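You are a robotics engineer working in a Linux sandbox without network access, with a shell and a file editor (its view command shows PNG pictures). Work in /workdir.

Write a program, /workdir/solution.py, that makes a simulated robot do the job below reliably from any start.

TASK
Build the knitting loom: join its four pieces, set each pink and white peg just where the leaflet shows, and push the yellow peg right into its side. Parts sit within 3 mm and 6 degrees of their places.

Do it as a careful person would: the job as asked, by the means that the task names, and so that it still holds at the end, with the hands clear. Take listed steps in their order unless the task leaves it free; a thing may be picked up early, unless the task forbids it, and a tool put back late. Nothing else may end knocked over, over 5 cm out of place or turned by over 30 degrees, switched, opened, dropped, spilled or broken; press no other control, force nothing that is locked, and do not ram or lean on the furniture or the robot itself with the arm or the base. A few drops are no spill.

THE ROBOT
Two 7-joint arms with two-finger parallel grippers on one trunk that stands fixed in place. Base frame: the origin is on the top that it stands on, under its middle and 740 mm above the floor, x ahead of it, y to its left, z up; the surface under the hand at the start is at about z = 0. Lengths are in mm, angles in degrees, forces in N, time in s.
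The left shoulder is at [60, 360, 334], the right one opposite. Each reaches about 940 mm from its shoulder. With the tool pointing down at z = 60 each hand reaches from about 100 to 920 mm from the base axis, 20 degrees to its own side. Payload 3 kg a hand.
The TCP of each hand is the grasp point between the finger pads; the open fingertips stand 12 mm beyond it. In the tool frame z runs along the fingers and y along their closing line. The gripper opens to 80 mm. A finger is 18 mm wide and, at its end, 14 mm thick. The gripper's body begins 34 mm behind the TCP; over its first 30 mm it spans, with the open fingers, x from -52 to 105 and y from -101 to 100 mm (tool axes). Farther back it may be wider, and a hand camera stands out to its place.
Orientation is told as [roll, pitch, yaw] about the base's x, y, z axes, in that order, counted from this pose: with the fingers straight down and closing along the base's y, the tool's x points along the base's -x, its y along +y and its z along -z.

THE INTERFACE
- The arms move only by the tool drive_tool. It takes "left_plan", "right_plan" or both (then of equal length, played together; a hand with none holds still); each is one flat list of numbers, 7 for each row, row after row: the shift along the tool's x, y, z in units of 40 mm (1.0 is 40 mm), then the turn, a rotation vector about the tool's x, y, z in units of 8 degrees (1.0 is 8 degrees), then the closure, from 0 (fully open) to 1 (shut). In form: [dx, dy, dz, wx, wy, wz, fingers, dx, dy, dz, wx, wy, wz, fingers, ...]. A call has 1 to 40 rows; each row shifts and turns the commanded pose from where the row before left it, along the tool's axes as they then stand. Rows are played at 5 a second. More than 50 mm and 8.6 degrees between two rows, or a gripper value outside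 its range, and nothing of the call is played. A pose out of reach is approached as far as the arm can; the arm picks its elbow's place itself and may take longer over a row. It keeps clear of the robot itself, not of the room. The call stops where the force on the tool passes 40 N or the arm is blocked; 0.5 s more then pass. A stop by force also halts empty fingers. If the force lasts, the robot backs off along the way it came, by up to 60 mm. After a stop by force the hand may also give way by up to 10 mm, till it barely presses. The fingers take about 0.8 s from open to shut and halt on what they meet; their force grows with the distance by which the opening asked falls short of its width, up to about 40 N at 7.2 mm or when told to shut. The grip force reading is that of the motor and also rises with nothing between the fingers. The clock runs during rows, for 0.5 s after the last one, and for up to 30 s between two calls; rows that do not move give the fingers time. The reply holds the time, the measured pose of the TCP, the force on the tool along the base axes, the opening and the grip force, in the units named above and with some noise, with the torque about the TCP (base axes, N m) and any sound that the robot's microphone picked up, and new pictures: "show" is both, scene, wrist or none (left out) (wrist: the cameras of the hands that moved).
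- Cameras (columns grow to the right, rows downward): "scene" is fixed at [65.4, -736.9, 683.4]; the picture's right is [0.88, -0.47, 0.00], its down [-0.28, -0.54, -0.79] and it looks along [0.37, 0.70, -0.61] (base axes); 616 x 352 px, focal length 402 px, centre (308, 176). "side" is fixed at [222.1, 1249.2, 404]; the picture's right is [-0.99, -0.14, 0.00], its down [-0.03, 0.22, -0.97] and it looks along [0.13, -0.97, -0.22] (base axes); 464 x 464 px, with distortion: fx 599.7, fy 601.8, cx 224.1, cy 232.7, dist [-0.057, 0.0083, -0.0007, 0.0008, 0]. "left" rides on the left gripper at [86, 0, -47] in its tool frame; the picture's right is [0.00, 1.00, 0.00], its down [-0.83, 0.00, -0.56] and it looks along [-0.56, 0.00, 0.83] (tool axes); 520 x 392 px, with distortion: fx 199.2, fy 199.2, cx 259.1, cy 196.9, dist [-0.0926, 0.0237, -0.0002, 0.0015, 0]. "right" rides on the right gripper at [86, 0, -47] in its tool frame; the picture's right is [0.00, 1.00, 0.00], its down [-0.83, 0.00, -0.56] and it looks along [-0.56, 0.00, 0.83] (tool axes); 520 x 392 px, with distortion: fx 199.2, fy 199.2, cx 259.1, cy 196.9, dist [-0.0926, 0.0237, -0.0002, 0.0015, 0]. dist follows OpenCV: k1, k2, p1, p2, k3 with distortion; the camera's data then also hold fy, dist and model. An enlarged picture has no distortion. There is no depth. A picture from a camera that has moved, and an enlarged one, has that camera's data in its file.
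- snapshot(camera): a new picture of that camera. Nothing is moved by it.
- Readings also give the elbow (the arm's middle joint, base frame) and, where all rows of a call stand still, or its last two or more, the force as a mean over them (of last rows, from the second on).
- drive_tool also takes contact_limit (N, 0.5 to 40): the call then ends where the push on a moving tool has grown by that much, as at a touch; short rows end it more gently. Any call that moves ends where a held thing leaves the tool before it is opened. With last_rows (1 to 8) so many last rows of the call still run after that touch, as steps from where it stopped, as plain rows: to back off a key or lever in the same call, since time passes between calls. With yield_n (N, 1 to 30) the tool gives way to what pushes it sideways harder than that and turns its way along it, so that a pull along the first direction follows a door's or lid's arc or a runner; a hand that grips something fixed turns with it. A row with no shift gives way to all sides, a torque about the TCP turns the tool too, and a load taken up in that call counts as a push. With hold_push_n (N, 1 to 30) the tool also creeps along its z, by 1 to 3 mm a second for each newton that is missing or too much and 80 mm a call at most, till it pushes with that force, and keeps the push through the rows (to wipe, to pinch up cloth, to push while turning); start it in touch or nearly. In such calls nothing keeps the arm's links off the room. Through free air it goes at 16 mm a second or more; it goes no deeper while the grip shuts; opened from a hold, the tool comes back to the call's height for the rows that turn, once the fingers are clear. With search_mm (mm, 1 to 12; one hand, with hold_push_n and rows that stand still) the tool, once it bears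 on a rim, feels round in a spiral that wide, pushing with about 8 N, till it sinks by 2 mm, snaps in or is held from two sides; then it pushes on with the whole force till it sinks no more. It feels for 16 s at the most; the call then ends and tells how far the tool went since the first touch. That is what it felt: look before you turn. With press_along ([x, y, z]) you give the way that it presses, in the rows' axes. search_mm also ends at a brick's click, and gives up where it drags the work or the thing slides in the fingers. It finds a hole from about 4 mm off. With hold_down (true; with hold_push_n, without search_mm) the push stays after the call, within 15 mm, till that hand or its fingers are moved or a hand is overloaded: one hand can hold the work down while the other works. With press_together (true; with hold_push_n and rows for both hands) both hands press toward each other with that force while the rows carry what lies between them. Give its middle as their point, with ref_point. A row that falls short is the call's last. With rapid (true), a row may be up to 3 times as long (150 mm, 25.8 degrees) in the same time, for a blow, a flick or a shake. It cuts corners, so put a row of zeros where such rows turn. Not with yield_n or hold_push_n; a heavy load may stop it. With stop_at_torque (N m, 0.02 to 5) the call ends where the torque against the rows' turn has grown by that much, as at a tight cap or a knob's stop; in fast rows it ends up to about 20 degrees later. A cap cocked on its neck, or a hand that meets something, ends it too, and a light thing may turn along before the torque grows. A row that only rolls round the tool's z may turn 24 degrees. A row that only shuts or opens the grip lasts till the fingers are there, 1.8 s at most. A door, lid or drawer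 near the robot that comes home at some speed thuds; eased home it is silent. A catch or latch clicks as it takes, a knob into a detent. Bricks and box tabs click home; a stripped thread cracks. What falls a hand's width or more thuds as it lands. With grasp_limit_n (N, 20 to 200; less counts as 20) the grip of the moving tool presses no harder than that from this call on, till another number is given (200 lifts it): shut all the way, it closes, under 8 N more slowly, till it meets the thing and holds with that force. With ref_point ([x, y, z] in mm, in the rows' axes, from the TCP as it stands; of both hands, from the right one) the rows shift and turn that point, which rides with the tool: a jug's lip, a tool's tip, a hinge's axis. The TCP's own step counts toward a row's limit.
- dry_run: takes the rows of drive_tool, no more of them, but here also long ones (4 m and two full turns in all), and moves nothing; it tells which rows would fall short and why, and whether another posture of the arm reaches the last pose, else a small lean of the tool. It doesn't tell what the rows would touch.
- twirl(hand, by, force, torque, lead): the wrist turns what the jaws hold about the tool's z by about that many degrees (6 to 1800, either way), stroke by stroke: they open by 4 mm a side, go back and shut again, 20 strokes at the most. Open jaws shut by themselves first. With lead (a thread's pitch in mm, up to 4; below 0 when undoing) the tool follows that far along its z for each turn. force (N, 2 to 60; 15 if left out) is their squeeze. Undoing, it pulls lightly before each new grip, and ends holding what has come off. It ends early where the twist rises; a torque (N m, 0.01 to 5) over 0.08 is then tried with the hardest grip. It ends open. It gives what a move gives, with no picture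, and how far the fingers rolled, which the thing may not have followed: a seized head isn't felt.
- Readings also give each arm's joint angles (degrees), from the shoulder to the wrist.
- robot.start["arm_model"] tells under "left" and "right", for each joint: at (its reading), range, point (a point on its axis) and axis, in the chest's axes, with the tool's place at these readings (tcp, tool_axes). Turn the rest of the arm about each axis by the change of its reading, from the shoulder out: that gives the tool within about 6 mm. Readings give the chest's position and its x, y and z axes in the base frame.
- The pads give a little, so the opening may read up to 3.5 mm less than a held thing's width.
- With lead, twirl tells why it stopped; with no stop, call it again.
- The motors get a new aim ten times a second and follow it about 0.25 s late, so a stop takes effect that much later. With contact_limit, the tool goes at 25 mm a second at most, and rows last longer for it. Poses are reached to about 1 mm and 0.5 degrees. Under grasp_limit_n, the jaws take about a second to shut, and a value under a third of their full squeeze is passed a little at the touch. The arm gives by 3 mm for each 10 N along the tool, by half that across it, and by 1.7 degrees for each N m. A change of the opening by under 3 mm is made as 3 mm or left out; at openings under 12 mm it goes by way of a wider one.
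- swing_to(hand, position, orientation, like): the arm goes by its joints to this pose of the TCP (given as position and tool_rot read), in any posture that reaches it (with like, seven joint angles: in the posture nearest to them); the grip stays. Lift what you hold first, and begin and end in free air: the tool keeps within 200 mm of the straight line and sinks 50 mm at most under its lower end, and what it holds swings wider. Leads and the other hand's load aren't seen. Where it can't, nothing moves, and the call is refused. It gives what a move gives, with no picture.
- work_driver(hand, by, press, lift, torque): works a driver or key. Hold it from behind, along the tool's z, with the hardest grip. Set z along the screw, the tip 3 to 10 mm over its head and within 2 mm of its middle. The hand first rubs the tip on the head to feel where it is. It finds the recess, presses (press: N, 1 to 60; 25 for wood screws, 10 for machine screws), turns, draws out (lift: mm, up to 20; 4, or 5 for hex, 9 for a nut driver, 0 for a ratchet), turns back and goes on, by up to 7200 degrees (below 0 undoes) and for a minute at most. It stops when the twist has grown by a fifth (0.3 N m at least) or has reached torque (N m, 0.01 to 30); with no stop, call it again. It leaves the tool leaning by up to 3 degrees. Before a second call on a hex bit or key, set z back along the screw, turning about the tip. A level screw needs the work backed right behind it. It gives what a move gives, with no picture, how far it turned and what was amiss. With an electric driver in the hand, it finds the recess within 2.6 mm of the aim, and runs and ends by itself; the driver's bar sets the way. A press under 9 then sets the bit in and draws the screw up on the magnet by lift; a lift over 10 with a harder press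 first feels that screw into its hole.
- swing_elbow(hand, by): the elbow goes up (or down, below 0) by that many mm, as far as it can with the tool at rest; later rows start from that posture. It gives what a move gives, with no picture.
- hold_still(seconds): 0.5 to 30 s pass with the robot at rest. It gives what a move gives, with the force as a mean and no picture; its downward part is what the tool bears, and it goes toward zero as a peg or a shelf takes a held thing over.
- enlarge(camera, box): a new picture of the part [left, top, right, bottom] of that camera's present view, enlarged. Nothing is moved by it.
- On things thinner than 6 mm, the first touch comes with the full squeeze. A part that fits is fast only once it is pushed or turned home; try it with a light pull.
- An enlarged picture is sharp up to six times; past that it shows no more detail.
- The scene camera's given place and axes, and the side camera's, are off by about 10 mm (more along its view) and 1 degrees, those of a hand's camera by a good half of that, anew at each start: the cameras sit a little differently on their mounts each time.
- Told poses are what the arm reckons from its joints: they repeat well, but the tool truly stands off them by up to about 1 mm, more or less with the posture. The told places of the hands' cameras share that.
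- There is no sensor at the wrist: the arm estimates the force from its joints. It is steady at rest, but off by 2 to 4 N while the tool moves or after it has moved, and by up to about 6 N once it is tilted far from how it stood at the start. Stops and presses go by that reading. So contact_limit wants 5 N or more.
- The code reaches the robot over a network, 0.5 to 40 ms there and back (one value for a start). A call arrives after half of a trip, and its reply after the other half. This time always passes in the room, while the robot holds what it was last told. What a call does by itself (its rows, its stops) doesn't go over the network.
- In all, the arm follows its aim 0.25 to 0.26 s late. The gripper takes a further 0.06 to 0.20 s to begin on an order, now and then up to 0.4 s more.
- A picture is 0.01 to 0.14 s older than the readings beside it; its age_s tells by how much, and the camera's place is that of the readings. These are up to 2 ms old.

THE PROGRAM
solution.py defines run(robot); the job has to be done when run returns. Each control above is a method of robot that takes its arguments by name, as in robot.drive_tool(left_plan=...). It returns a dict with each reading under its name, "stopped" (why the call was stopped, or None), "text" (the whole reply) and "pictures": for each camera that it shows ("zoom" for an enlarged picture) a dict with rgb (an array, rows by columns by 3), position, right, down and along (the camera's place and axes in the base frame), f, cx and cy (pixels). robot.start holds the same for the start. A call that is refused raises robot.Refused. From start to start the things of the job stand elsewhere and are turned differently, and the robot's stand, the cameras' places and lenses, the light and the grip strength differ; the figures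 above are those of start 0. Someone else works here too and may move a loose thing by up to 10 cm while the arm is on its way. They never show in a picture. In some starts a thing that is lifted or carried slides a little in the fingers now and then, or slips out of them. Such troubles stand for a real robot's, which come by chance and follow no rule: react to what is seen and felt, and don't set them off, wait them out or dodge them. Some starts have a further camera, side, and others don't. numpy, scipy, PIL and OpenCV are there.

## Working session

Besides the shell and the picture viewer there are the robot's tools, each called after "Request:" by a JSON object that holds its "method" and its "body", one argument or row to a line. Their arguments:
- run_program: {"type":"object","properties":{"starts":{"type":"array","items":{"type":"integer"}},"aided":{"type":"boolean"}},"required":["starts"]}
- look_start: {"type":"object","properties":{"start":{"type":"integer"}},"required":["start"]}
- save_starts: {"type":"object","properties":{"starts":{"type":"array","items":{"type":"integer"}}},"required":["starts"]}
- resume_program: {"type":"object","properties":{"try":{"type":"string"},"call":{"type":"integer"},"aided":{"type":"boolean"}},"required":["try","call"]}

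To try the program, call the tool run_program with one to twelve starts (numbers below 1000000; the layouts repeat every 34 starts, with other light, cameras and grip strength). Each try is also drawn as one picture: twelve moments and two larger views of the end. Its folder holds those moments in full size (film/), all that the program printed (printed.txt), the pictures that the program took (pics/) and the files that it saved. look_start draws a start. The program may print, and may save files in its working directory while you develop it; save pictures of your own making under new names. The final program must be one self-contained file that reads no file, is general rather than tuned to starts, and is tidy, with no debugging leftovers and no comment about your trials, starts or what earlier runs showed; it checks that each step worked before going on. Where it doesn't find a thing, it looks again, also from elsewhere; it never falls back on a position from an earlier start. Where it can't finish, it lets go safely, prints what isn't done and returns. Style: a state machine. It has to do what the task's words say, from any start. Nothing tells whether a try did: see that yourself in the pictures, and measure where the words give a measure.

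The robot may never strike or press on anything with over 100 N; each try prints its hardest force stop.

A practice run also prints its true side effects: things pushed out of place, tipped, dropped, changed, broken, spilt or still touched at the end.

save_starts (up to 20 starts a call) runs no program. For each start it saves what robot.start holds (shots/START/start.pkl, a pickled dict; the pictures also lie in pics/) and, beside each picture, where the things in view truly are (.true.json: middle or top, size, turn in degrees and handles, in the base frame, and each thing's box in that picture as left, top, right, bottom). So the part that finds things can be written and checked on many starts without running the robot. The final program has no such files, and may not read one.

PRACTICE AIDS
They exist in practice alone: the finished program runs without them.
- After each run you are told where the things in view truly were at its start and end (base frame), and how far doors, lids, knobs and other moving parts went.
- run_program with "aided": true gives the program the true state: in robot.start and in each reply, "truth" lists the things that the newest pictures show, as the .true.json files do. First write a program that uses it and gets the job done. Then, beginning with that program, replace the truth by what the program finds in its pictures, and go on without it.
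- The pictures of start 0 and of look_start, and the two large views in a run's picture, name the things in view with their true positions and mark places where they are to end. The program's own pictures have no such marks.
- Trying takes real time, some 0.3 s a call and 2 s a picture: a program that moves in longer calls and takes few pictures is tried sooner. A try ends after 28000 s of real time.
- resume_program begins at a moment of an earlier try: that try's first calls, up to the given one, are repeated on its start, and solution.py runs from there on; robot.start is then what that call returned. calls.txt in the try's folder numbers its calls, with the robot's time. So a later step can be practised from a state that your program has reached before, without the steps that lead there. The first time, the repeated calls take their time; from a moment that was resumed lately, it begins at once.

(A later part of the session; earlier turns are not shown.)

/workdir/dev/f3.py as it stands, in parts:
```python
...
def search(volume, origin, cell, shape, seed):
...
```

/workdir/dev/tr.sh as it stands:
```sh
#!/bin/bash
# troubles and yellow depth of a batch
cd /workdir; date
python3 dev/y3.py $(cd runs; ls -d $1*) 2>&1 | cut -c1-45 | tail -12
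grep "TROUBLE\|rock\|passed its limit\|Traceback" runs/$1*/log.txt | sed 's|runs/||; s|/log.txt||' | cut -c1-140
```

Request:
{"method": "run_program", "body": {
  "starts": [208,209,210,211,212,213,214,215]
}}

```text
start 208: the program ran to its end; ended at 810 s after 632 calls; force stops 0; side effects: none; picture: runs/063_start208/film.png
truly, at the start (base frame, mm): knitting loom bar middle [187.0, -614.0, 11.0], turned 130.0 degrees; knitting loom bar middle [365.0, -541.0, 11.0], turned -15.0 degrees; knitting loom bend middle [345.0, -335.0, 11.0], turned -142.0 degrees; knitting loom bend middle [354.0, -676.0, 11.0], turned 7.0 degrees; loom peg middle [114.0, -220.0, 26.0], turned 128.0 degrees; loom peg middle [288.0, -180.0, 36.0], turned -103.0 degrees; loom peg middle [341.0, -147.0, 36.0], turned -103.0 degrees; loom peg middle [330.0, -190.0, 36.0], turned -103.0 degrees; loom peg middle [383.0, -157.0, 36.0], turned -103.0 degrees; loom peg middle [373.0, -200.0, 36.0], turned -103.0 degrees; loom peg middle [426.0, -168.0, 36.0], turned -103.0 degrees; loom peg middle [283.0, -843.0, 36.0], turned -78.0 degrees; loom peg middle [159.0, -793.0, 26.0], turned -92.0 degrees; loom peg middle [326.0, -834.0, 36.0], turned -78.0 degrees; loom peg middle [336.0, -877.0, 36.0], turned -78.0 degrees; loom peg middle [369.0, -825.0, 36.0], turned -78.0 degrees
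truly, at the end (base frame, mm): knitting loom bar middle [361.0, 66.0, 11.0], turned -74.0 degrees; knitting loom bar middle [458.0, 92.0, 11.0], turned 106.0 degrees; knitting loom bend middle [433.0, -8.0, 11.0], turned -75.0 degrees; knitting loom bend middle [385.0, 166.0, 11.0], turned 105.0 degrees; loom peg middle [458.0, 92.0, 34.0], turned -171.0 degrees; loom peg middle [372.0, 30.0, 34.0], turned -123.0 degrees; loom peg middle [474.0, 17.0, 34.0], turned -89.0 degrees; loom peg middle [433.0, 165.0, 34.0], turned -74.0 degrees; loom peg middle [351.0, 103.0, 34.0], turned -47.0 degrees; loom peg middle [363.0, 174.0, 34.0], turned -46.0 degrees; loom peg middle [418.0, -26.0, 34.0], turned -60.0 degrees; loom peg middle [455.0, -16.0, 34.0], turned 16.0 degrees; loom peg middle [448.0, 128.0, 34.0], turned 26.0 degrees; loom peg middle [362.0, 66.0, 34.0], turned 31.0 degrees; loom peg middle [345.0, 141.0, 34.0], turned 31.0 degrees; loom peg middle [385.0, -7.0, 34.0], turned 59.0 degrees
call 155 FETCH: the right hand did not arrive: stopped in row 4 (right hand): the force on the tool changed by as much as was asked; the commanded pose now lies on the row's line, as far along as the tool got
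The loom is built.
tasks 20 setbacks 1 calls 632 clock 809.6 real 1254

start 209: the program ran to its end; ended at 719 s after 581 calls; force stops 0; side effects: none; picture: runs/063_start209/film.png
truly, at the start (base frame, mm): knitting loom bar middle [205.0, -181.0, 11.0], turned -138.0 degrees; knitting loom bar middle [374.0, -77.0, 11.0], turned 8.0 degrees; knitting loom bend middle [293.0, 59.0, 11.0], turned 96.0 degrees; knitting loom bend middle [359.0, -193.0, 11.0], turned 66.0 degrees; loom peg middle [146.0, 243.0, 26.0], turned -16.0 degrees; loom peg middle [281.0, 180.0, 36.0], turned -98.0 degrees; loom peg middle [331.0, 217.0, 36.0], turned -98.0 degrees; loom peg middle [325.0, 174.0, 36.0], turned -98.0 degrees; loom peg middle [374.0, 211.0, 36.0], turned -98.0 degrees; loom peg middle [368.0, 167.0, 36.0], turned -98.0 degrees; loom peg middle [418.0, 205.0, 36.0], turned -98.0 degrees; loom peg middle [216.0, -366.0, 26.0], turned -121.0 degrees; loom peg middle [281.0, -490.0, 26.0], turned 9.0 degrees; loom peg middle [331.0, -420.0, 36.0], turned -88.0 degrees; loom peg middle [332.0, -464.0, 36.0], turned -88.0 degrees; loom peg middle [375.0, -419.0, 36.0], turned -88.0 degrees
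truly, at the end (base frame, mm): knitting loom bar middle [507.0, -556.0, 11.0], turned -90.0 degrees; knitting loom bar middle [607.0, -557.0, 11.0], turned 90.0 degrees; knitting loom bend middle [557.0, -646.0, 11.0], turned -91.0 degrees; knitting loom bend middle [557.0, -467.0, 11.0], turned 90.0 degrees; loom peg middle [607.0, -557.0, 34.0], turned -148.0 degrees; loom peg middle [603.0, -634.0, 34.0], turned 136.0 degrees; loom peg middle [603.0, -480.0, 34.0], turned 177.0 degrees; loom peg middle [507.0, -518.0, 34.0], turned 152.0 degrees; loom peg middle [537.0, -660.0, 34.0], turned 135.0 degrees; loom peg middle [538.0, -453.0, 34.0], turned -169.0 degrees; loom peg middle [507.0, -594.0, 34.0], turned 157.0 degrees; loom peg middle [607.0, -595.0, 34.0], turned -75.0 degrees; loom peg middle [507.0, -556.0, 34.0], turned 159.0 degrees; loom peg middle [576.0, -453.0, 34.0], turned -79.0 degrees; loom peg middle [511.0, -633.0, 34.0], turned -84.0 degrees; loom peg middle [576.0, -660.0, 34.0], turned -87.0 degrees
The loom is built.
tasks 20 setbacks 0 calls 581 clock 719.0 real 1185

start 210: the program ran to its end; ended at 801 s after 615 calls; force stops 0; side effects: none; picture: runs/063_start210/film.png
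truly, at the start (base frame, mm): knitting loom bar middle [214.0, -267.0, 11.0], turned -93.0 degrees; knitting loom bar middle [276.0, -90.0, 11.0], turned -149.0 degrees; knitting loom bend middle [230.0, 40.0, 11.0], turned 90.0 degrees; knitting loom bend middle [357.0, -255.0, 11.0], turned -173.0 degrees; loom peg middle [84.0, 179.0, 26.0], turned -130.0 degrees; loom peg middle [233.0, 203.0, 36.0], turned -89.0 degrees; loom peg middle [277.0, 247.0, 36.0], turned -89.0 degrees; loom peg middle [277.0, 203.0, 36.0], turned -89.0 degrees; loom peg middle [321.0, 248.0, 36.0], turned -89.0 degrees; loom peg middle [397.0, 87.0, 26.0], turned -141.0 degrees; loom peg middle [365.0, 249.0, 36.0], turned -89.0 degrees; loom peg middle [211.0, -453.0, 26.0], turned -7.0 degrees; loom peg middle [238.0, -585.0, 26.0], turned -81.0 degrees; loom peg middle [284.0, -335.0, 26.0], turned 57.0 degrees; loom peg middle [313.0, -452.0, 36.0], turned -90.0 degrees; loom peg middle [357.0, -408.0, 36.0], turned -90.0 degrees
truly, at the end (base frame, mm): knitting loom bar middle [255.0, -60.0, 11.0], turned -73.0 degrees; knitting loom bar middle [351.0, -32.0, 11.0], turned -73.0 degrees; knitting loom bend middle [277.0, 40.0, 11.0], turned 107.0 degrees; knitting loom bend middle [329.0, -132.0, 11.0], turned -74.0 degrees; loom peg middle [266.0, -96.0, 34.0], turned -156.0 degrees; loom peg middle [244.0, -24.0, 34.0], turned -137.0 degrees; loom peg middle [369.0, -106.0, 34.0], turned 123.0 degrees; loom peg middle [351.0, -32.0, 34.0], turned -105.0 degrees; loom peg middle [314.0, -150.0, 34.0], turned -45.0 degrees; loom peg middle [254.0, 48.0, 34.0], turned -180.0 degrees; loom peg middle [325.0, 41.0, 34.0], turned -137.0 degrees; loom peg middle [291.0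, 59.0, 34.0], turned -142.0 degrees; loom peg middle [255.0, -60.0, 34.0], turned 39.0 degrees; loom peg middle [340.0, 4.0, 34.0], turned -14.0 degrees; loom peg middle [236.0, 14.0, 34.0], turned -13.0 degrees; loom peg middle [281.0, -132.0, 34.0], turned -4.0 degrees
The loom is built.
tasks 22 setbacks 0 calls 615 clock 801.3 real 1313

start 211: the program ran to its end; ended at 957 s after 734 calls; force stops 0; side effects: none; picture: runs/063_start211/film.png
truly, at the start (base frame, mm): knitting loom bar middle [261.0, -302.0, 11.0], turned 12.0 degrees; knitting loom bar middle [246.0, -138.0, 11.0], turned 7.0 degrees; knitting loom bend middle [397.0, 165.0, 11.0], turned -18.0 degrees; knitting loom bend middle [311.0, -413.0, 11.0], turned -90.0 degrees; loom peg middle [214.0, 142.0, 26.0], turned 100.0 degrees; loom peg middle [166.0, -1.0, 36.0], turned -73.0 degrees; loom peg middle [239.0, 182.0, 26.0], turned -129.0 degrees; loom peg middle [208.0, 12.0, 36.0], turned -73.0 degrees; loom peg middle [237.0, 67.0, 36.0], turned -73.0 degrees; loom peg middle [250.0, 25.0, 36.0], turned -73.0 degrees; loom peg middle [279.0, 80.0, 36.0], turned -73.0 degrees; loom peg middle [187.0, -381.0, 26.0], turned -175.0 degrees; loom peg middle [194.0, -552.0, 26.0], turned 42.0 degrees; loom peg middle [379.0, -510.0, 36.0], turned -93.0 degrees; loom peg middle [377.0, -554.0, 36.0], turned -93.0 degrees; loom peg middle [423.0, -512.0, 36.0], turned -93.0 degrees
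truly, at the end (base frame, mm): knitting loom bar middle [429.0, 154.0, 11.0], turned -28.0 degrees; knitting loom bar middle [477.0, 242.0, 11.0], turned 152.0 degrees; knitting loom bend middle [532.0, 155.0, 11.0], turned -29.0 degrees; knitting loom bend middle [374.0, 241.0, 11.0], turned 152.0 degrees; loom peg middle [396.0, 172.0, 34.0], turned 85.0 degrees; loom peg middle [542.0, 202.0, 34.0], turned 12.0 degrees; loom peg middle [534.0, 132.0, 34.0], turned -155.0 degrees; loom peg middle [477.0, 242.0, 34.0], turned -2.0 degrees; loom peg middle [462.0, 136.0, 34.0], turned -44.0 degrees; loom peg middle [408.0, 275.0, 34.0], turned -45.0 degrees; loom peg middle [353.0, 230.0, 34.0], turned -44.0 degrees; loom peg middle [444.0, 260.0, 34.0], turned -48.0 degrees; loom peg middle [498.0, 121.0, 34.0], turned 74.0 degrees; loom peg middle [429.0, 154.0, 34.0], turned -29.0 degrees; loom peg middle [510.0, 224.0, 34.0], turned 15.0 degrees; loom peg middle [364.0, 194.0, 34.0], turned -9.0 degrees
call 93 CARRY: the left hand did not arrive: stopped in row 4 (left hand): the held thing left the tool; the commanded pose is now the measured one
The loom is built.
tasks 25 setbacks 1 calls 734 clock 956.9 real 1443

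start 212: the program ran to its end; ended at 778 s after 594 calls; force stops 0; side effects: none; picture: runs/063_start212/film.png
truly, at the start (base frame, mm): knitting loom bar middle [203.0, -288.0, 11.0], turned 81.0 degrees; knitting loom bar middle [360.0, -407.0, 11.0], turned -121.0 degrees; knitting loom bend middle [499.0, -89.0, 11.0], turned -28.0 degrees; knitting loom bend middle [123.0, -582.0, 11.0], turned 162.0 degrees; loom peg middle [172.0, -22.0, 26.0], turned 85.0 degrees; loom peg middle [159.0, -91.0, 36.0], turned -112.0 degrees; loom peg middle [217.0, -66.0, 36.0], turned -112.0 degrees; loom peg middle [200.0, -107.0, 36.0], turned -112.0 degrees; loom peg middle [257.0, -82.0, 36.0], turned -112.0 degrees; loom peg middle [330.0, -231.0, 26.0], turned 174.0 degrees; loom peg middle [298.0, -99.0, 36.0], turned -112.0 degrees; loom peg middle [258.0, -729.0, 36.0], turned -95.0 degrees; loom peg middle [161.0, -686.0, 26.0], turned 131.0 degrees; loom peg middle [342.0, -635.0, 26.0], turned -119.0 degrees; loom peg middle [298.0, -777.0, 36.0], turned -95.0 degrees; loom peg middle [346.0, -737.0, 36.0], turned -95.0 degrees
truly, at the end (base frame, mm): knitting loom bar middle [362.0, 71.0, 11.0], turned -16.0 degrees; knitting loom bar middle [391.0, 166.0, 11.0], turned -16.0 degrees; knitting loom bend middle [462.0, 93.0, 11.0], turned -17.0 degrees; knitting loom bend middle [290.0, 144.0, 11.0], turned 164.0 degrees; loom peg middle [316.0, 184.0, 34.0], turned -112.0 degrees; loom peg middle [272.0, 129.0, 34.0], turned -93.0 degrees; loom peg middle [470.0, 71.0, 34.0], turned -76.0 degrees; loom peg middle [399.0, 60.0, 34.0], turned -121.0 degrees; loom peg middle [463.0, 141.0, 34.0], turned -112.0 degrees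; loom peg middle [391.0, 166.0, 34.0], turned -155.0 degrees; loom peg middle [326.0, 81.0, 34.0], turned -117.0 degrees; loom peg middle [362.0, 71.0, 34.0], turned 59.0 degrees; loom peg middle [481.0, 108.0, 34.0], turned -80.0 degrees; loom peg middle [290.0, 96.0, 34.0], turned 27.0 degrees; loom peg middle [436.0, 53.0, 34.0], turned -32.0 degrees; loom peg middle [354.0, 177.0, 34.0], turned 45.0 degrees
The loom is built.
tasks 20 setbacks 0 calls 594 clock 777.7 real 1230

start 213: the program ran to its end; ended at 824 s after 604 calls; force stops 0; side effects: none; picture: runs/063_start213/film.png
truly, at the start (base frame, mm): knitting loom bar middle [213.0, -254.0, 11.0], turned 132.0 degrees; knitting loom bar middle [219.0, -402.0, 11.0], turned -57.0 degrees; knitting loom bend middle [361.0, -271.0, 11.0], turned -101.0 degrees; knitting loom bend middle [415.0, -514.0, 11.0], turned -90.0 degrees; loom peg middle [66.0, -184.0, 26.0], turned 152.0 degrees; loom peg middle [281.0, -78.0, 36.0], turned -113.0 degrees; loom peg middle [338.0, -55.0, 36.0], turned -113.0 degrees; loom peg middle [321.0, -95.0, 36.0], turned -113.0 degrees; loom peg middle [379.0, -72.0, 36.0], turned -113.0 degrees; loom peg middle [361.0, -113.0, 36.0], turned -113.0 degrees; loom peg middle [419.0, -90.0, 36.0], turned -113.0 degrees; loom peg middle [246.0, -723.0, 36.0], turned -92.0 degrees; loom peg middle [107.0, -685.0, 26.0], turned 58.0 degrees; loom peg middle [237.0, -640.0, 26.0], turned -63.0 degrees; loom peg middle [288.0, -769.0, 36.0], turned -92.0 degrees; loom peg middle [334.0, -726.0, 36.0], turned -92.0 degrees
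truly, at the end (base frame, mm): knitting loom bar middle [376.0, 165.0, 11.0], turned -89.0 degrees; knitting loom bar middle [476.0, 166.0, 11.0], turned 91.0 degrees; knitting loom bend middle [425.0, 256.0, 11.0], turned 91.0 degrees; knitting loom bend middle [427.0, 76.0, 11.0], turned -90.0 degrees; loom peg middle [476.0, 166.0, 34.0], turned -171.0 degrees; loom peg middle [376.0, 203.0, 34.0], turned -136.0 degrees; loom peg middle [473.0, 90.0, 34.0], turned -154.0 degrees; loom peg middle [406.0, 269.0, 34.0], turned -129.0 degrees; loom peg middle [471.0, 243.0, 34.0], turned -133.0 degrees; loom peg middle [377.0, 128.0, 34.0], turned -85.0 degrees; loom peg middle [408.0, 63.0, 34.0], turned -103.0 degrees; loom peg middle [379.0, 242.0, 34.0], turned 1.0 degrees; loom peg middle [475.0, 204.0, 34.0], turned 177.0 degrees; loom peg middle [476.0, 128.0, 34.0], turned 28.0 degrees; loom peg middle [376.0, 166.0, 34.0], turned -2.0 degrees; loom peg middle [444.0, 270.0, 34.0], turned 96.0 degrees
The loom is built.
tasks 21 setbacks 0 calls 604 clock 824.4 real 1276

start 214: the program ran to its end; ended at 913 s after 733 calls; force stops 0; side effects: none; picture: runs/063_start214/film.png
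truly, at the start (base frame, mm): knitting loom bar middle [215.0, -573.0, 11.0], turned 92.0 degrees; knitting loom bar middle [244.0, -369.0, 11.0], turned -102.0 degrees; knitting loom bend middle [378.0, -583.0, 11.0], turned -50.0 degrees; knitting loom bend middle [101.0, -570.0, 11.0], turned 109.0 degrees; loom peg middle [150.0, -200.0, 26.0], turned 159.0 degrees; loom peg middle [243.0, -216.0, 36.0], turned -90.0 degrees; loom peg middle [288.0, -172.0, 36.0], turned -90.0 degrees; loom peg middle [287.0, -216.0, 36.0], turned -90.0 degrees; loom peg middle [332.0, -173.0, 36.0], turned -90.0 degrees; loom peg middle [420.0, -253.0, 26.0], turned -86.0 degrees; loom peg middle [438.0, -160.0, 26.0], turned -13.0 degrees; loom peg middle [180.0, -690.0, 26.0], turned 166.0 degrees; loom peg middle [120.0, -871.0, 26.0], turned 172.0 degrees; loom peg middle [313.0, -808.0, 36.0], turned -90.0 degrees; loom peg middle [254.0, -744.0, 26.0], turned 11.0 degrees; loom peg middle [492.0, -651.0, 26.0], turned 0.0 degrees
truly, at the end (base frame, mm): knitting loom bar middle [358.0, 41.0, 11.0], turned -44.0 degrees; knitting loom bar middle [427.0, 113.0, 11.0], turned -44.0 degrees; knitting loom bend middle [457.0, 15.0, 11.0], turned -44.0 degrees; knitting loom bend middle [327.0, 139.0, 11.0], turned 136.0 degrees; loom peg middle [369.0, 163.0, 34.0], turned -156.0 degrees; loom peg middle [385.0, 15.0, 34.0], turned -26.0 degrees; loom peg middle [427.0, 113.0, 34.0], turned -14.0 degrees; loom peg middle [330.0, 68.0, 34.0], turned -50.0 degrees; loom peg middle [480.0, 57.0, 34.0], turned -60.0 degrees; loom peg middle [453.0, -8.0, 34.0], turned -85.0 degrees; loom peg middle [304.0, 135.0, 34.0], turned 18.0 degrees; loom peg middle [454.0, 87.0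, 34.0], turned -56.0 degrees; loom peg middle [305.0, 97.0, 34.0], turned -45.0 degrees; loom peg middle [331.0, 162.0, 34.0], turned -45.0 degrees; loom peg middle [358.0, 42.0, 34.0], turned 141.0 degrees; loom peg middle [480.0, 19.0, 34.0], turned 78.0 degrees
call 62 FETCH: the right hand did not arrive: stopped in row 4 (right hand): the force on the tool changed by as much as was asked; the commanded pose now lies on the row's line, as far along as the tool got
call 270 CARRY: the left hand did not arrive: stopped in row 4 (left hand): the held thing left the tool; the commanded pose is now the measured one
The loom is built.
tasks 23 setbacks 2 calls 733 clock 912.8 real 1423

start 215: the program ran to its end; ended at 794 s after 623 calls; force stops 0; side effects: none; picture: runs/063_start215/film.png
truly, at the start (base frame, mm): knitting loom bar middle [345.0, -493.0, 11.0], turned 168.0 degrees; knitting loom bar middle [424.0, -210.0, 11.0], turned 49.0 degrees; knitting loom bend middle [197.0, -258.0, 11.0], turned 151.0 degrees; knitting loom bend middle [353.0, -358.0, 11.0], turned 176.0 degrees; loom peg middle [267.0, -86.0, 26.0], turned -19.0 degrees; loom peg middle [326.0, -40.0, 36.0], turned -117.0 degrees; loom peg middle [385.0, -21.0, 36.0], turned -117.0 degrees; loom peg middle [366.0, -60.0, 36.0], turned -117.0 degrees; loom peg middle [425.0, -41.0, 36.0], turned -117.0 degrees; loom peg middle [383.0, -126.0, 6.0], turned 155.0 degrees; loom peg middle [464.0, -60.0, 36.0], turned -117.0 degrees; loom peg middle [126.0, -509.0, 26.0], turned -82.0 degrees; loom peg middle [132.0, -668.0, 26.0], turned 107.0 degrees; loom peg middle [313.0, -608.0, 36.0], turned -90.0 degrees; loom peg middle [361.0, -732.0, 26.0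], turned -175.0 degrees; loom peg middle [357.0, -608.0, 36.0], turned -90.0 degrees
truly, at the end (base frame, mm): knitting loom bar middle [389.0, 175.0, 11.0], turned -61.0 degrees; knitting loom bar middle [476.0, 223.0, 11.0], turned 119.0 degrees; knitting loom bend middle [389.0, 277.0, 11.0], turned 119.0 degrees; knitting loom bend middle [476.0, 120.0, 11.0], turned -62.0 degrees; loom peg middle [370.0, 208.0, 34.0], turned 18.0 degrees; loom peg middle [476.0, 223.0, 34.0], turned -80.0 degrees; loom peg middle [436.0, 288.0, 34.0], turned -98.0 degrees; loom peg middle [465.0, 99.0, 34.0], turned -102.0 degrees; loom peg middle [510.0, 154.0, 34.0], turned -96.0 degrees; loom peg middle [365.0, 280.0, 34.0], turned -102.0 degrees; loom peg middle [407.0, 142.0, 34.0], turned -95.0 degrees; loom peg middle [399.0, 298.0, 34.0], turned -50.0 degrees; loom peg middle [499.0, 117.0, 34.0], turned -136.0 degrees; loom peg middle [355.0, 243.0, 34.0], turned 12.0 degrees; loom peg middle [458.0, 256.0, 34.0], turned -61.0 degrees; loom peg middle [429.0, 110.0, 34.0], turned 45.0 degrees
The loom is built.
tasks 22 setbacks 0 calls 623 clock 794.2 real 1250
```

```bash
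/workdir/dev/tr.sh 063
```

```text
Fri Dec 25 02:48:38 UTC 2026
063_start208 0.98 [ 0.18 -0.31  0.1 ] eye [-1
063_start209 1.0 [ 0.02 -0.64  0.33] eye [-18
063_start210 1.0 [ 0.2  -0.61  0.26] eye [-19
063_start211 1.0 [ 0.09 -0.15  0.19] eye [-19
063_start212 0.97 [-0.04 -0.42  0.35] eye [-1
063_start213 1.0 [-0.11 -0.09  0.42] eye [-18
063_start214 0.99 [0.03 0.01 0.35] eye [-197.
063_start215 0.99 [0.34 0.02 0.05] eye [-193.
063_start208:  TROUBLE the right hand did not arrive: stopped in row 4 (right hand): the force on the tool changed by as much as was asked; 
063_start211:  TROUBLE the left hand did not arrive: stopped in row 4 (left hand): the held thing left the tool; the commanded pose is now t
063_start214:  TROUBLE the right hand did not arrive: stopped in row 4 (right hand): the force on the tool changed by as much as was asked; 
063_start214:  TROUBLE the left hand did not arrive: stopped in row 4 (left hand): the held thing left the tool; the commanded pose is now t
063_start215:  rock
063_start215:  rock
```

```bash
cd /workdir; for r in 063_start208 063_start214; do grep -B7 -A1 "TROUBLE the right hand did not arrive: stopped in row 4 (right hand): the force" runs/$r/log.txt | cut -c1-200; grep -A4 "^RECOVER" runs/$r/log.txt | grep -A4 "RECOVER" | head -5 | cut -c1-160; done; ls runs/063_start208/d01[45]* runs/063_start214/d00[56]*
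```

```text
  seated right bend misfit 0.26 [0.2  0.08 0.  ]
CHOOSE call 147 clock 201.3 real 424
  task teal bar [ 365. -541.    0.] -> teal bar [453.  90.   0.] right cost 0.1 pick [-31. 355.  14.  16.  -0.   0.] put [ 49. 597.  14.  56.  -0.   0.]
FETCH call 150 clock 207.3 real 428
      fit 153 P teal r 6 q 0.97 n 233 [-0.88  0.18 -0.05] [ 0.07 -0.12 -0.02]
      fit 153 P teal r 6 q 0.96 n 233 [-0.02 -0.02 -0.06] [ 0.06 -0.11  0.01]
    ! 155 drive_tool stopped in row 4 (right hand): the force on the tool changed by as much as was asked; the   [([365.0, -541.2, 34.3], [0.4, 1.4, 2.6])]
  TROUBLE the right hand did not arrive: stopped in row 4 (right hand): the force on the tool changed by as much as was asked; the commanded pose now lies on the row's line, as far along as the tool g
RECOVER call 155 clock 215.2 real 435
RECOVER call 155 clock 215.2 real 435
SURVEY call 158 clock 218.4 real 438
  found {'wood_f': 3, 'teal_f': 3, 'purple_f': 1, 'pink': 7, 'white': 7, 'yellow': 1} lying 0 seated 3 MB 441
CHOOSE call 209 clock 249.1 real 503
  task teal bar [ 323. -475.    0.] -> teal bar [454.  90.   0.] right cost 1.32 pick [-24. 287.  16.   7.  15.   0.] put [ 49. 597.  16.  56.  15.   0.]
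  site [390.  75.] -45.0
CHOOSE call 56 clock 66.9 real 282
  task purple bar [ 216. -572.    0.] -> purple bar [355.  40.   0.] right cost 2.96 pick [-56. 279.  16. -32.  15.   0.] put [ 56. 500.  16.  79.  15.   0.]
FETCH call 57 clock 66.9 real 294
      fit 60 P purple r 6 q 0.98 n 218 [-1.09 -0.07 -0.42] [-0.29 -0.09  0.09]
      fit 60 P purple r 6 q 0.97 n 218 [-0.02  0.05 -0.44] [-0.31 -0.09  0.  ]
    ! 62 drive_tool stopped in row 4 (right hand): the force on the tool changed by as much as was asked; the   [([216.1, -592.1, 36.1], [-0.7, 1.7, 1.1])]
  TROUBLE the right hand did not arrive: stopped in row 4 (right hand): the force on the tool changed by as much as was asked; the commanded pose now lies on the row's line, as far along as the tool g
RECOVER call 62 clock 97.4 real 300
RECOVER call 62 clock 97.4 real 300
SURVEY call 65 clock 100.5 real 302
  found {'wood_f': 3, 'teal_f': 3, 'purple_f': 1, 'pink': 7, 'white': 7, 'yellow': 1} lying 0 seated 0 MB 441
CHOOSE call 116 clock 132.6 real 363
FIND_SIDE_HOLE call 116 clock 132.6 real 363
runs/063_start208/d0141_enter.jpg
runs/063_start208/d0142_seat.jpg
runs/063_start208/d0144_seat.jpg
runs/063_start208/d0147_check.jpg
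runs/063_start208/d0153_fetch.jpg
runs/063_start214/d0056_find_side_hole.jpg
runs/063_start214/d0060_fetch.jpg
```

Request:
{"method": "run_program", "body": {
  "starts": [216,217,218,219,220,221,222,223]
}}

```text
start 216: the program ran to its end; ended at 811 s after 601 calls; force stops 0; side effects: none; picture: runs/064_start216/film.png
truly, at the start (base frame, mm): knitting loom bar middle [305.0, -325.0, 11.0], turned 8.0 degrees; knitting loom bar middle [287.0, -504.0, 11.0], turned 53.0 degrees; knitting loom bend middle [363.0, -241.0, 11.0], turned -97.0 degrees; knitting loom bend middle [111.0, -560.0, 11.0], turned 138.0 degrees; loom peg middle [221.0, -28.0, 26.0], turned -27.0 degrees; loom peg middle [156.0, -220.0, 26.0], turned 90.0 degrees; loom peg middle [243.0, 9.0, 26.0], turned -133.0 degrees; loom peg middle [313.0, -132.0, 36.0], turned -90.0 degrees; loom peg middle [316.0, -18.0, 26.0], turned -10.0 degrees; loom peg middle [369.0, -173.0, 26.0], turned 163.0 degrees; loom peg middle [401.0, -88.0, 36.0], turned -90.0 degrees; loom peg middle [280.0, -614.0, 26.0], turned 91.0 degrees; loom peg middle [149.0, -699.0, 26.0], turned -131.0 degrees; loom peg middle [313.0, -708.0, 36.0], turned -90.0 degrees; loom peg middle [271.0, -837.0, 26.0], turned 103.0 degrees; loom peg middle [357.0, -708.0, 36.0], turned -90.0 degrees
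truly, at the end (base frame, mm): knitting loom bar middle [393.0, 174.0, 11.0], turned -73.0 degrees; knitting loom bar middle [489.0, 202.0, 11.0], turned 107.0 degrees; knitting loom bend middle [466.0, 102.0, 11.0], turned -74.0 degrees; knitting loom bend middle [415.0, 274.0, 11.0], turned 107.0 degrees; loom peg middle [463.0, 274.0, 34.0], turned -26.0 degrees; loom peg middle [489.0, 202.0, 34.0], turned 147.0 degrees; loom peg middle [382.0, 210.0, 34.0], turned -129.0 degrees; loom peg middle [452.0, 83.0, 34.0], turned -91.0 degrees; loom peg middle [404.0, 137.0, 34.0], turned 6.0 degrees; loom peg middle [507.0, 127.0, 34.0], turned 145.0 degrees; loom peg middle [392.0, 281.0, 34.0], turned -62.0 degrees; loom peg middle [393.0, 174.0, 34.0], turned -178.0 degrees; loom peg middle [500.0, 166.0, 34.0], turned -5.0 degrees; loom peg middle [374.0, 247.0, 34.0], turned 3.0 degrees; loom peg middle [488.0, 94.0, 34.0], turned -153.0 degrees; loom peg middle [418.0, 102.0, 34.0], turned 61.0 degrees
The loom is built.
tasks 21 setbacks 0 calls 601 clock 811.3 real 1087

start 217: the program ran to its end; ended at 836 s after 675 calls; force stops 0; side effects: none; picture: runs/064_start217/film.png
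truly, at the start (base frame, mm): knitting loom bar middle [244.0, 139.0, 11.0], turned -111.0 degrees; knitting loom bar middle [165.0, -36.0, 11.0], turned 46.0 degrees; knitting loom bend middle [421.0, 51.0, 11.0], turned -14.0 degrees; knitting loom bend middle [368.0, 239.0, 11.0], turned 173.0 degrees; loom peg middle [263.0, 342.0, 26.0], turned 26.0 degrees; loom peg middle [288.0, 390.0, 36.0], turned -85.0 degrees; loom peg middle [327.0, 438.0, 36.0], turned -85.0 degrees; loom peg middle [331.0, 394.0, 36.0], turned -85.0 degrees; loom peg middle [371.0, 442.0, 36.0], turned -85.0 degrees; loom peg middle [375.0, 398.0, 36.0], turned -85.0 degrees; loom peg middle [415.0, 446.0, 36.0], turned -85.0 degrees; loom peg middle [144.0, -147.0, 26.0], turned 134.0 degrees; loom peg middle [77.0, -184.0, 26.0], turned -149.0 degrees; loom peg middle [226.0, -152.0, 26.0], turned -159.0 degrees; loom peg middle [304.0, -314.0, 26.0], turned -101.0 degrees; loom peg middle [357.0, -208.0, 36.0], turned -90.0 degrees
truly, at the end (base frame, mm): knitting loom bar middle [352.0, 68.0, 11.0], turned 45.0 degrees; knitting loom bar middle [281.0, 138.0, 11.0], turned 45.0 degrees; knitting loom bend middle [380.0, 167.0, 11.0], turned 45.0 degrees; knitting loom bend middle [253.0, 39.0, 11.0], turned -135.0 degrees; loom peg middle [325.0, 41.0, 34.0], turned -62.0 degrees; loom peg middle [378.0, 95.0, 34.0], turned -118.0 degrees; loom peg middle [338.0, 190.0, 34.0], turned 180.0 degrees; loom peg middle [282.0, 138.0, 34.0], turned -163.0 degrees; loom peg middle [403.0, 163.0, 34.0], turned -109.0 degrees; loom peg middle [230.0, 81.0, 34.0], turned -161.0 degrees; loom peg middle [258.0, 16.0, 34.0], turned -165.0 degrees; loom peg middle [296.0, 16.0,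 34.0], turned 80.0 degrees; loom peg middle [308.0, 165.0, 34.0], turned -158.0 degrees; loom peg middle [403.0, 125.0, 34.0], turned -172.0 degrees; loom peg middle [230.0, 43.0, 34.0], turned -67.0 degrees; loom peg middle [255.0, 111.0, 34.0], turned -54.0 degrees
call 63 FETCH: the teal bend is not where it was
The loom is built.
tasks 22 setbacks 1 calls 675 clock 835.9 real 1201

start 218: the program ran to its end; ended at 854 s after 658 calls; force stops 0; side effects: none; picture: runs/064_start218/film.png
truly, at the start (base frame, mm): knitting loom bar middle [117.0, -179.0, 11.0], turned 71.0 degrees; knitting loom bar middle [239.0, -461.0, 11.0], turned -114.0 degrees; knitting loom bend middle [330.0, -187.0, 11.0], turned -98.0 degrees; knitting loom bend middle [437.0, -360.0, 11.0], turned -43.0 degrees; loom peg middle [182.0, -6.0, 26.0], turned 63.0 degrees; loom peg middle [308.0, -13.0, 36.0], turned -80.0 degrees; loom peg middle [344.0, 38.0, 36.0], turned -80.0 degrees; loom peg middle [351.0, -5.0, 36.0], turned -80.0 degrees; loom peg middle [387.0, 46.0, 36.0], turned -80.0 degrees; loom peg middle [453.0, -112.0, 26.0], turned 44.0 degrees; loom peg middle [430.0, 54.0, 36.0], turned -80.0 degrees; loom peg middle [186.0, -608.0, 6.0], turned 86.0 degrees; loom peg middle [107.0, -677.0, 26.0], turned 150.0 degrees; loom peg middle [282.0, -546.0, 6.0], turned 175.0 degrees; loom peg middle [278.0, -634.0, 36.0], turned -91.0 degrees; loom peg middle [338.0, -451.0, 26.0], turned -77.0 degrees
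truly, at the end (base frame, mm): knitting loom bar middle [380.0, 178.0, 11.0], turned 45.0 degrees; knitting loom bar middle [310.0, 249.0, 11.0], turned 45.0 degrees; knitting loom bend middle [281.0, 149.0, 11.0], turned -135.0 degrees; knitting loom bend middle [408.0, 277.0, 11.0], turned 44.0 degrees; loom peg middle [431.0, 273.0, 34.0], turned 152.0 degrees; loom peg middle [367.0, 301.0, 34.0], turned -54.0 degrees; loom peg middle [285.0, 126.0, 34.0], turned -75.0 degrees; loom peg middle [310.0, 249.0, 34.0], turned -61.0 degrees; loom peg middle [406.0, 205.0, 34.0], turned -99.0 degrees; loom peg middle [353.0, 151.0, 34.0], turned 86.0 degrees; loom peg middle [259.0, 192.0, 34.0], turned -47.0 degrees; loom peg middle [337.0, 276.0, 34.0], turned -100.0 degrees; loom peg middle [380.0, 178.0, 34.0], turned -73.0 degrees; loom peg middle [405.0, 300.0, 34.0], turned -139.0 degrees; loom peg middle [283.0, 222.0, 34.0], turned 21.0 degrees; loom peg middle [323.0, 126.0, 34.0], turned -47.0 degrees
The loom is built.
tasks 25 setbacks 0 calls 658 clock 853.6 real 1116

start 219: the program ran to its end; ended at 790 s after 612 calls; force stops 0; side effects: none; picture: runs/064_start219/film.png
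truly, at the start (base frame, mm): knitting loom bar middle [200.0, -12.0, 11.0], turned -5.0 degrees; knitting loom bar middle [361.0, 26.0, 11.0], turned -9.0 degrees; knitting loom bend middle [269.0, 124.0, 11.0], turned -99.0 degrees; knitting loom bend middle [272.0, -136.0, 11.0], turned 152.0 degrees; loom peg middle [205.0, 272.0, 26.0], turned 60.0 degrees; loom peg middle [290.0, 295.0, 36.0], turned -108.0 degrees; loom peg middle [346.0, 323.0, 36.0], turned -108.0 degrees; loom peg middle [332.0, 282.0, 36.0], turned -108.0 degrees; loom peg middle [387.0, 310.0, 36.0], turned -108.0 degrees; loom peg middle [374.0, 268.0, 36.0], turned -108.0 degrees; loom peg middle [429.0, 297.0, 36.0], turned -108.0 degrees; loom peg middle [170.0, -182.0, 26.0], turned 157.0 degrees; loom peg middle [206.0, -254.0, 26.0], turned -172.0 degrees; loom peg middle [313.0, -308.0, 36.0], turned -90.0 degrees; loom peg middle [313.0, -352.0, 36.0], turned -90.0 degrees; loom peg middle [318.0, -261.0, 26.0], turned 20.0 degrees
truly, at the end (base frame, mm): knitting loom bar middle [377.0, 557.0, 11.0], turned -91.0 degrees; knitting loom bar middle [477.0, 554.0, 11.0], turned -91.0 degrees; knitting loom bend middle [429.0, 646.0, 11.0], turned 89.0 degrees; knitting loom bend middle [425.0, 466.0, 11.0], turned -92.0 degrees; loom peg middle [475.0, 632.0, 34.0], turned 132.0 degrees; loom peg middle [377.0, 519.0, 34.0], turned -91.0 degrees; loom peg middle [378.0, 595.0, 34.0], turned -55.0 degrees; loom peg middle [477.0, 555.0, 34.0], turned -61.0 degrees; loom peg middle [471.0, 478.0, 34.0], turned -68.0 degrees; loom peg middle [410.0, 660.0, 34.0], turned -40.0 degrees; loom peg middle [405.0, 453.0, 34.0], turned -83.0 degrees; loom peg middle [379.0, 481.0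, 34.0], turned -144.0 degrees; loom peg middle [443.0, 452.0, 34.0], turned -148.0 degrees; loom peg middle [377.0, 557.0, 34.0], turned 47.0 degrees; loom peg middle [448.0, 659.0, 34.0], turned 19.0 degrees; loom peg middle [382.0, 633.0, 34.0], turned 160.0 degrees
call 122 CARRY: the left hand did not arrive: stopped in row 4 (left hand): the held thing left the tool; the commanded pose is now the measured one
The loom is built.
tasks 20 setbacks 1 calls 612 clock 789.5 real 1105

start 220: the program ran to its end; ended at 736 s after 566 calls; force stops 0; side effects: none; picture: runs/064_start220/film.png
truly, at the start (base frame, mm): knitting loom bar middle [304.0, -456.0, 11.0], turned 144.0 degrees; knitting loom bar middle [394.0, -272.0, 11.0], turned -170.0 degrees; knitting loom bend middle [203.0, -250.0, 11.0], turned -90.0 degrees; knitting loom bend middle [151.0, -483.0, 11.0], turned 86.0 degrees; loom peg middle [127.0, 27.0, 26.0], turned 14.0 degrees; loom peg middle [190.0, -82.0, 36.0], turned -113.0 degrees; loom peg middle [462.0, -72.0, 26.0], turned 67.0 degrees; loom peg middle [230.0, -100.0, 36.0], turned -113.0 degrees; loom peg middle [288.0, -77.0, 36.0], turned -113.0 degrees; loom peg middle [271.0, -117.0, 36.0], turned -113.0 degrees; loom peg middle [387.0, -96.0, 26.0], turned 140.0 degrees; loom peg middle [216.0, -574.0, 26.0], turned 112.0 degrees; loom peg middle [125.0, -670.0, 26.0], turned 58.0 degrees; loom peg middle [326.0, -602.0, 36.0], turned -80.0 degrees; loom peg middle [194.0, -661.0, 26.0], turned 77.0 degrees; loom peg middle [369.0, -594.0, 36.0], turned -80.0 degrees
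truly, at the end (base frame, mm): knitting loom bar middle [380.0, 105.0, 11.0], turned -13.0 degrees; knitting loom bar middle [403.0, 201.0, 11.0], turned -13.0 degrees; knitting loom bend middle [304.0, 174.0, 11.0], turned 167.0 degrees; knitting loom bend middle [479.0, 132.0, 11.0], turned -14.0 degrees; loom peg middle [477.0, 180.0, 34.0], turned 92.0 degrees; loom peg middle [328.0, 216.0, 34.0], turned -49.0 degrees; loom peg middle [343.0, 113.0, 34.0], turned 86.0 degrees; loom peg middle [286.0, 158.0, 34.0], turned -92.0 degrees; loom peg middle [404.0, 201.0, 34.0], turned -100.0 degrees; loom peg middle [416.0, 96.0, 34.0], turned -99.0 degrees; loom peg middle [487.0, 110.0, 34.0], turned -173.0 degrees; loom peg middle [295.0, 196.0, 34.0], turned -170.0 degrees; loom peg middle [306.0, 126.0, 34.0], turned -133.0 degrees; loom peg middle [380.0, 105.0, 34.0], turned 52.0 degrees; loom peg middle [496.0, 147.0, 34.0], turned -147.0 degrees; loom peg middle [454.0, 91.0, 34.0], turned -45.0 degrees
The loom is built.
tasks 20 setbacks 0 calls 566 clock 735.7 real 988

start 221: the program ran to its end; ended at 834 s after 609 calls; force stops 0; side effects: none; picture: runs/064_start221/film.png
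truly, at the start (base frame, mm): knitting loom bar middle [149.0, 201.0, 11.0], turned 82.0 degrees; knitting loom bar middle [506.0, 309.0, 11.0], turned 151.0 degrees; knitting loom bend middle [158.0, -6.0, 11.0], turned -113.0 degrees; knitting loom bend middle [282.0, -145.0, 11.0], turned 108.0 degrees; loom peg middle [371.0, 403.0, 26.0], turned -178.0 degrees; loom peg middle [269.0, 268.0, 36.0], turned -90.0 degrees; loom peg middle [313.0, 312.0, 36.0], turned -90.0 degrees; loom peg middle [313.0, 268.0, 36.0], turned -90.0 degrees; loom peg middle [357.0, 312.0, 36.0], turned -90.0 degrees; loom peg middle [424.0, 167.0, 26.0], turned -24.0 degrees; loom peg middle [401.0, 312.0, 36.0], turned -90.0 degrees; loom peg middle [191.0, -233.0, 26.0], turned -117.0 degrees; loom peg middle [276.0, -235.0, 26.0], turned -62.0 degrees; loom peg middle [416.0, -222.0, 26.0], turned 160.0 degrees; loom peg middle [308.0, -391.0, 26.0], turned -90.0 degrees; loom peg middle [482.0, -183.0, 26.0], turned -122.0 degrees
truly, at the end (base frame, mm): knitting loom bar middle [316.0, 15.0, 11.0], turned 106.0 degrees; knitting loom bar middle [220.0, -11.0, 11.0], turned 106.0 degrees; knitting loom bend middle [244.0, 89.0, 11.0], turned 105.0 degrees; knitting loom bend middle [292.0, -84.0, 11.0], turned -75.0 degrees; loom peg middle [220.0, -11.0, 34.0], turned 79.0 degrees; loom peg middle [326.0, -21.0, 34.0], turned 103.0 degrees; loom peg middle [244.0, -84.0, 34.0], turned -77.0 degrees; loom peg middle [306.0, 52.0, 34.0], turned 118.0 degrees; loom peg middle [259.0, 107.0, 34.0], turned -135.0 degrees; loom peg middle [314.0, -92.0, 34.0], turned -57.0 degrees; loom peg middle [203.0, 64.0, 34.0], turned -146.0 degrees; loom peg middle [210.0, 26.0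, 34.0], turned 150.0 degrees; loom peg middle [292.0, 88.0, 34.0], turned -36.0 degrees; loom peg middle [333.0, -59.0, 34.0], turned -155.0 degrees; loom peg middle [222.0, 97.0, 34.0], turned -163.0 degrees; loom peg middle [230.0, -47.0, 34.0], turned -75.0 degrees
The loom is built.
tasks 21 setbacks 0 calls 609 clock 833.7 real 1114

start 222: the program ran to its end; ended at 969 s after 746 calls; force stops 0; side effects: none; picture: runs/064_start222/film.png
truly, at the start (base frame, mm): knitting loom bar middle [296.0, -262.0, 11.0], turned -140.0 degrees; knitting loom bar middle [426.0, -333.0, 11.0], turned -89.0 degrees; knitting loom bend middle [174.0, -126.0, 11.0], turned -10.0 degrees; knitting loom bend middle [303.0, -485.0, 11.0], turned 80.0 degrees; loom peg middle [301.0, -127.0, 26.0], turned 7.0 degrees; loom peg middle [273.0, -175.0, 26.0], turned -54.0 degrees; loom peg middle [283.0, 21.0, 36.0], turned -99.0 degrees; loom peg middle [333.0, 58.0, 36.0], turned -99.0 degrees; loom peg middle [389.0, -46.0, 26.0], turned -87.0 degrees; loom peg middle [376.0, 52.0, 36.0], turned -99.0 degrees; loom peg middle [196.0, -462.0, 26.0], turned -144.0 degrees; loom peg middle [164.0, -686.0, 36.0], turned -101.0 degrees; loom peg middle [167.0, -573.0, 26.0], turned 46.0 degrees; loom peg middle [208.0, -694.0, 36.0], turned -101.0 degrees; loom peg middle [365.0, -578.0, 26.0], turned 18.0 degrees; loom peg middle [371.0, -666.0, 26.0], turned 3.0 degrees
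truly, at the end (base frame, mm): knitting loom bar middle [453.0, 243.0, 11.0], turned 137.0 degrees; knitting loom bar middle [385.0, 171.0, 11.0], turned 137.0 degrees; knitting loom bend middle [485.0, 145.0, 11.0], turned -43.0 degrees; knitting loom bend middle [354.0, 268.0, 11.0], turned 136.0 degrees; loom peg middle [426.0, 269.0, 34.0], turned 31.0 degrees; loom peg middle [444.0, 121.0, 34.0], turned -2.0 degrees; loom peg middle [332.0, 225.0, 34.0], turned -130.0 degrees; loom peg middle [481.0, 217.0, 34.0], turned -57.0 degrees; loom peg middle [385.0, 171.0, 34.0], turned -75.0 degrees; loom peg middle [508.0, 150.0, 34.0], turned -106.0 degrees; loom peg middle [331.0, 264.0, 34.0], turned 52.0 degrees; loom peg middle [482.0, 122.0, 34.0], turned -11.0 degrees; loom peg middle [395.0, 292.0, 34.0], turned -114.0 degrees; loom peg middle [507.0, 189.0, 34.0], turned 59.0 degrees; loom peg middle [453.0, 243.0, 34.0], turned 110.0 degrees; loom peg middle [357.0, 196.0, 34.0], turned 105.0 degrees
call 594 CARRY: the right hand did not arrive: stopped in row 37 (right hand): the held thing left the tool; the commanded pose is now the measured one
The loom is built.
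tasks 26 setbacks 1 calls 746 clock 968.7 real 1266

start 223: the program ran to its end; ended at 719 s after 572 calls; force stops 0; side effects: none; picture: runs/064_start223/film.png
truly, at the start (base frame, mm): knitting loom bar middle [277.0, 78.0, 11.0], turned -103.0 degrees; knitting loom bar middle [268.0, -60.0, 11.0], turned 169.0 degrees; knitting loom bend middle [240.0, 235.0, 11.0], turned 139.0 degrees; knitting loom bend middle [401.0, 92.0, 11.0], turned 64.0 degrees; loom peg middle [286.0, 468.0, 26.0], turned 69.0 degrees; loom peg middle [269.0, 368.0, 36.0], turned -90.0 degrees; loom peg middle [313.0, 412.0, 36.0], turned -90.0 degrees; loom peg middle [313.0, 368.0, 36.0], turned -90.0 degrees; loom peg middle [357.0, 412.0, 36.0], turned -90.0 degrees; loom peg middle [357.0, 294.0, 26.0], turned -129.0 degrees; loom peg middle [552.0, 389.0, 26.0], turned -137.0 degrees; loom peg middle [311.0, -128.0, 26.0], turned 51.0 degrees; loom peg middle [153.0, -222.0, 26.0], turned -165.0 degrees; loom peg middle [313.0, -208.0, 36.0], turned -90.0 degrees; loom peg middle [401.0, -297.0, 26.0], turned -88.0 degrees; loom peg middle [357.0, -208.0, 36.0], turned -90.0 degrees
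truly, at the end (base frame, mm): knitting loom bar middle [304.0, 120.0, 11.0], turned -104.0 degrees; knitting loom bar middle [401.0, 94.0, 11.0], turned 76.0 degrees; knitting loom bend middle [375.0, 194.0, 11.0], turned 76.0 degrees; knitting loom bend middle [330.0, 20.0, 11.0], turned -105.0 degrees; loom peg middle [314.0, 156.0, 34.0], turned -81.0 degrees; loom peg middle [295.0, 83.0, 34.0], turned -107.0 degrees; loom peg middle [359.0, 212.0, 34.0], turned -90.0 degrees; loom peg middle [401.0, 94.0, 34.0], turned -77.0 degrees; loom peg middle [308.0, 12.0, 34.0], turned 177.0 degrees; loom peg middle [378.0, 21.0, 34.0], turned -141.0 degrees; loom peg middle [416.0, 170.0, 34.0], turned -171.0 degrees; loom peg middle [392.0, 58.0, 34.0], turned 75.0 degrees; loom peg middle [327.0, 193.0, 34.0], turned 177.0 degrees; loom peg middle [289.0, 45.0, 34.0], turned -30.0 degrees; loom peg middle [305.0, 120.0, 34.0], turned -65.0 degrees; loom peg middle [345.0, 2.0, 34.0], turned 16.0 degrees
The loom is built.
tasks 20 setbacks 0 calls 572 clock 718.8 real 1130
```

```bash
/workdir/dev/tr.sh 064
```

```text
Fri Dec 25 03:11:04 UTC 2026
064_start216 0.99 [-0.08 -0.14  0.38] eye [-1
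064_start217 1.0 [ 0.02 -0.66  0.41] eye [-19
064_start218 0.99 [ 0.09 -0.99  0.34] eye [-1
064_start219 1.0 [ 0.16 -0.37  0.13] eye [-20
064_start220 1.0 [-0.66 -0.72  1.34] eye [-19
064_start221 0.99 [ 0.2  -0.17  0.32] eye [-1
064_start222 1.0 [ 0.05 -0.03  0.56] eye [-20
064_start223 1.0 [ 0.09 -0.35  0.31] eye [-19
064_start217:  TROUBLE the teal bend is not where it was
064_start219:  TROUBLE the left hand did not arrive: stopped in row 4 (left hand): the held thing left the tool; the commanded pose is now t
064_start221:  rock
064_start222:  TROUBLE the right hand did not arrive: stopped in row 37 (right hand): the held thing left the tool; the commanded pose is no
```

```bash
cd /workdir; cat > /tmp/q.py <<'E'
import glob,re,os
for r in sorted(glob.glob('runs/0[3-6]*')):
    if not os.path.exists(r+'/log.txt'): continue
    L=open(r+'/log.txt').read().split('\n'); task='';n=0
    if not L[0].startswith('SURVEY call 0'): continue
    for i,l in enumerate(L):
        if l.startswith('  task'): task=l; n+=1
        if 'held thing left' in l and l.startswith('    !'):
            nxt=next((x for x in L[i:] if x.startswith('  task')),'')
            pos=re.search(r'\[\(\[(.*?)\]',l)[1]
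            print(r[5:],n,task[7:17],'row',re.search(r'row (\d+)',l)[1],pos,'| next',re.sub(r'\s+',' ',nxt[7:45]))
E
python3 /tmp/q.py; for r in runs/0[3-6]*; do head -1 $r/log.txt 2>/dev/null; done | grep -c "SURVEY call 0"
```

```text
100Traceback (most recent call last):
  File "/tmp/q.py", line 10, in <module>
    pos=re.search(r'\[\(\[(.*?)\]',l)[1]
        ~~~~~~~~~~~~~~~~~~~~~~~~~~~~~^^^
TypeError: 'NoneType' object is not subscriptable
```

```bash
cd /workdir && sed -i "s/pos=re.search(r'\\\\\[\\\\(\\\\\[(.\*?)\\\\\]',l)\[1\]/pos=l[112:140]/" /tmp/q.py && python3 /tmp/q.py
```

```text
042_start36 1 teal bar [ row 21 easured one  [[-1.6, 0.8, -1 | next purple bar [ 307. -190. 0.] -> purp
048_start110 20 white peg  row 28  measured one  [[0.1, 0.3, - | next white peg [ 445. -308. 5.] -> spot 
048_start117 4 teal bar [ row 4 easured one  [[0.0, 1.2, 0.9 | next teal bar [362. 29. 0.] -> teal bar 
048_start118 2 teal bend  row 18 easured one  [[-1.8, -0.1, - | next teal bend [415. 107. 0.] -> spot [55
048_start118 5 teal bend  row 5 measured one  [[-3.2, 2.6, - | next teal bend [ 156. -534. 0.] -> spot 
051_start126 3 teal bend  row 7  [([209.2, -34.0, 100.4], [2 | next 
051_start129 4 teal bend  row 4  [([297.8, -704.7, 100.3], [ | next teal bend [ 283. -743. 0.] -> left 
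051_start129 6 teal bar [ row 4  [([420.1, -222.3, 99.5], [0 | next 
057_start135 2 purple bar row 4  [([257.6, -159.3, 101.9], [ | next purple bar [ 242. -156. 0.] -> purp
057_start135 6 teal bend  row 4  [([331.8, 435.3, 101.8], [- | next teal bend [350. 517. 66.] -> spot [40
057_start160 1 purple bar row 4 [([408.4, 30.9, 99.2], [-0.4 | next purple bar [408. 26. 0.] -> purple 
057_start163 1 purple bar row 4 [([282.8, -281.7, 98.5], [0. | next purple bar [ 290. -284. 0.] -> purp
057_start168 4 teal bar [ row 4  [([429.8, -38.9, 99.5], [-1 | next teal bar [432. -38. 0.] -> spot [ 51
058_start176 5 teal bar [ row 8  [([391.5, -294.6, 100.3], [ | next teal bar [ 375. -238. 0.] -> teal b
058_start179 4 teal bar [ row 16  [([129.0, -857.1, 101.6], [ | next teal bar [ 127. -844. 0.] -> teal b
059_start184 4 teal bar [ row 4  [([231.3, -478.4, 102.1], [ | next teal bar [ 242. -492. 0.] -> spot [
060_start196 1 purple bar row 4  [([270.2, -749.6, 98.4], [1 | next purple bar [ 272. -753. 0.] -> purp
062_start202 1 purple bar row 17 [([445.0, 410.8, 97.9], [0.8 | next purple bar [458. 365. 0.] -> purple 
062_start202 4 teal bend  row 4  [([229.6, 104.3, 101.2], [- | next teal bend [155. 151. 0.] -> right be
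063_start211 2 purple bar row 4 [([278.7, -297.7, 99.0], [-1 | next purple bar [ 266. -297. 0.] -> purp
063_start214 7 teal bar [ row 4  [([232.3, -27.2, 99.6], [-0 | next teal bar [192. -29. 0.] -> teal bar 
064_start219 3 teal bend  row 4  [([279.3, 107.7, 99.0], [-0 | next teal bend [298. 167. 0.] -> left ben
064_start222 22 white peg  row 37  [([311.4, -25.3, 195.2], [1 | next white peg [339. -34. 6.] -> spot [31
```

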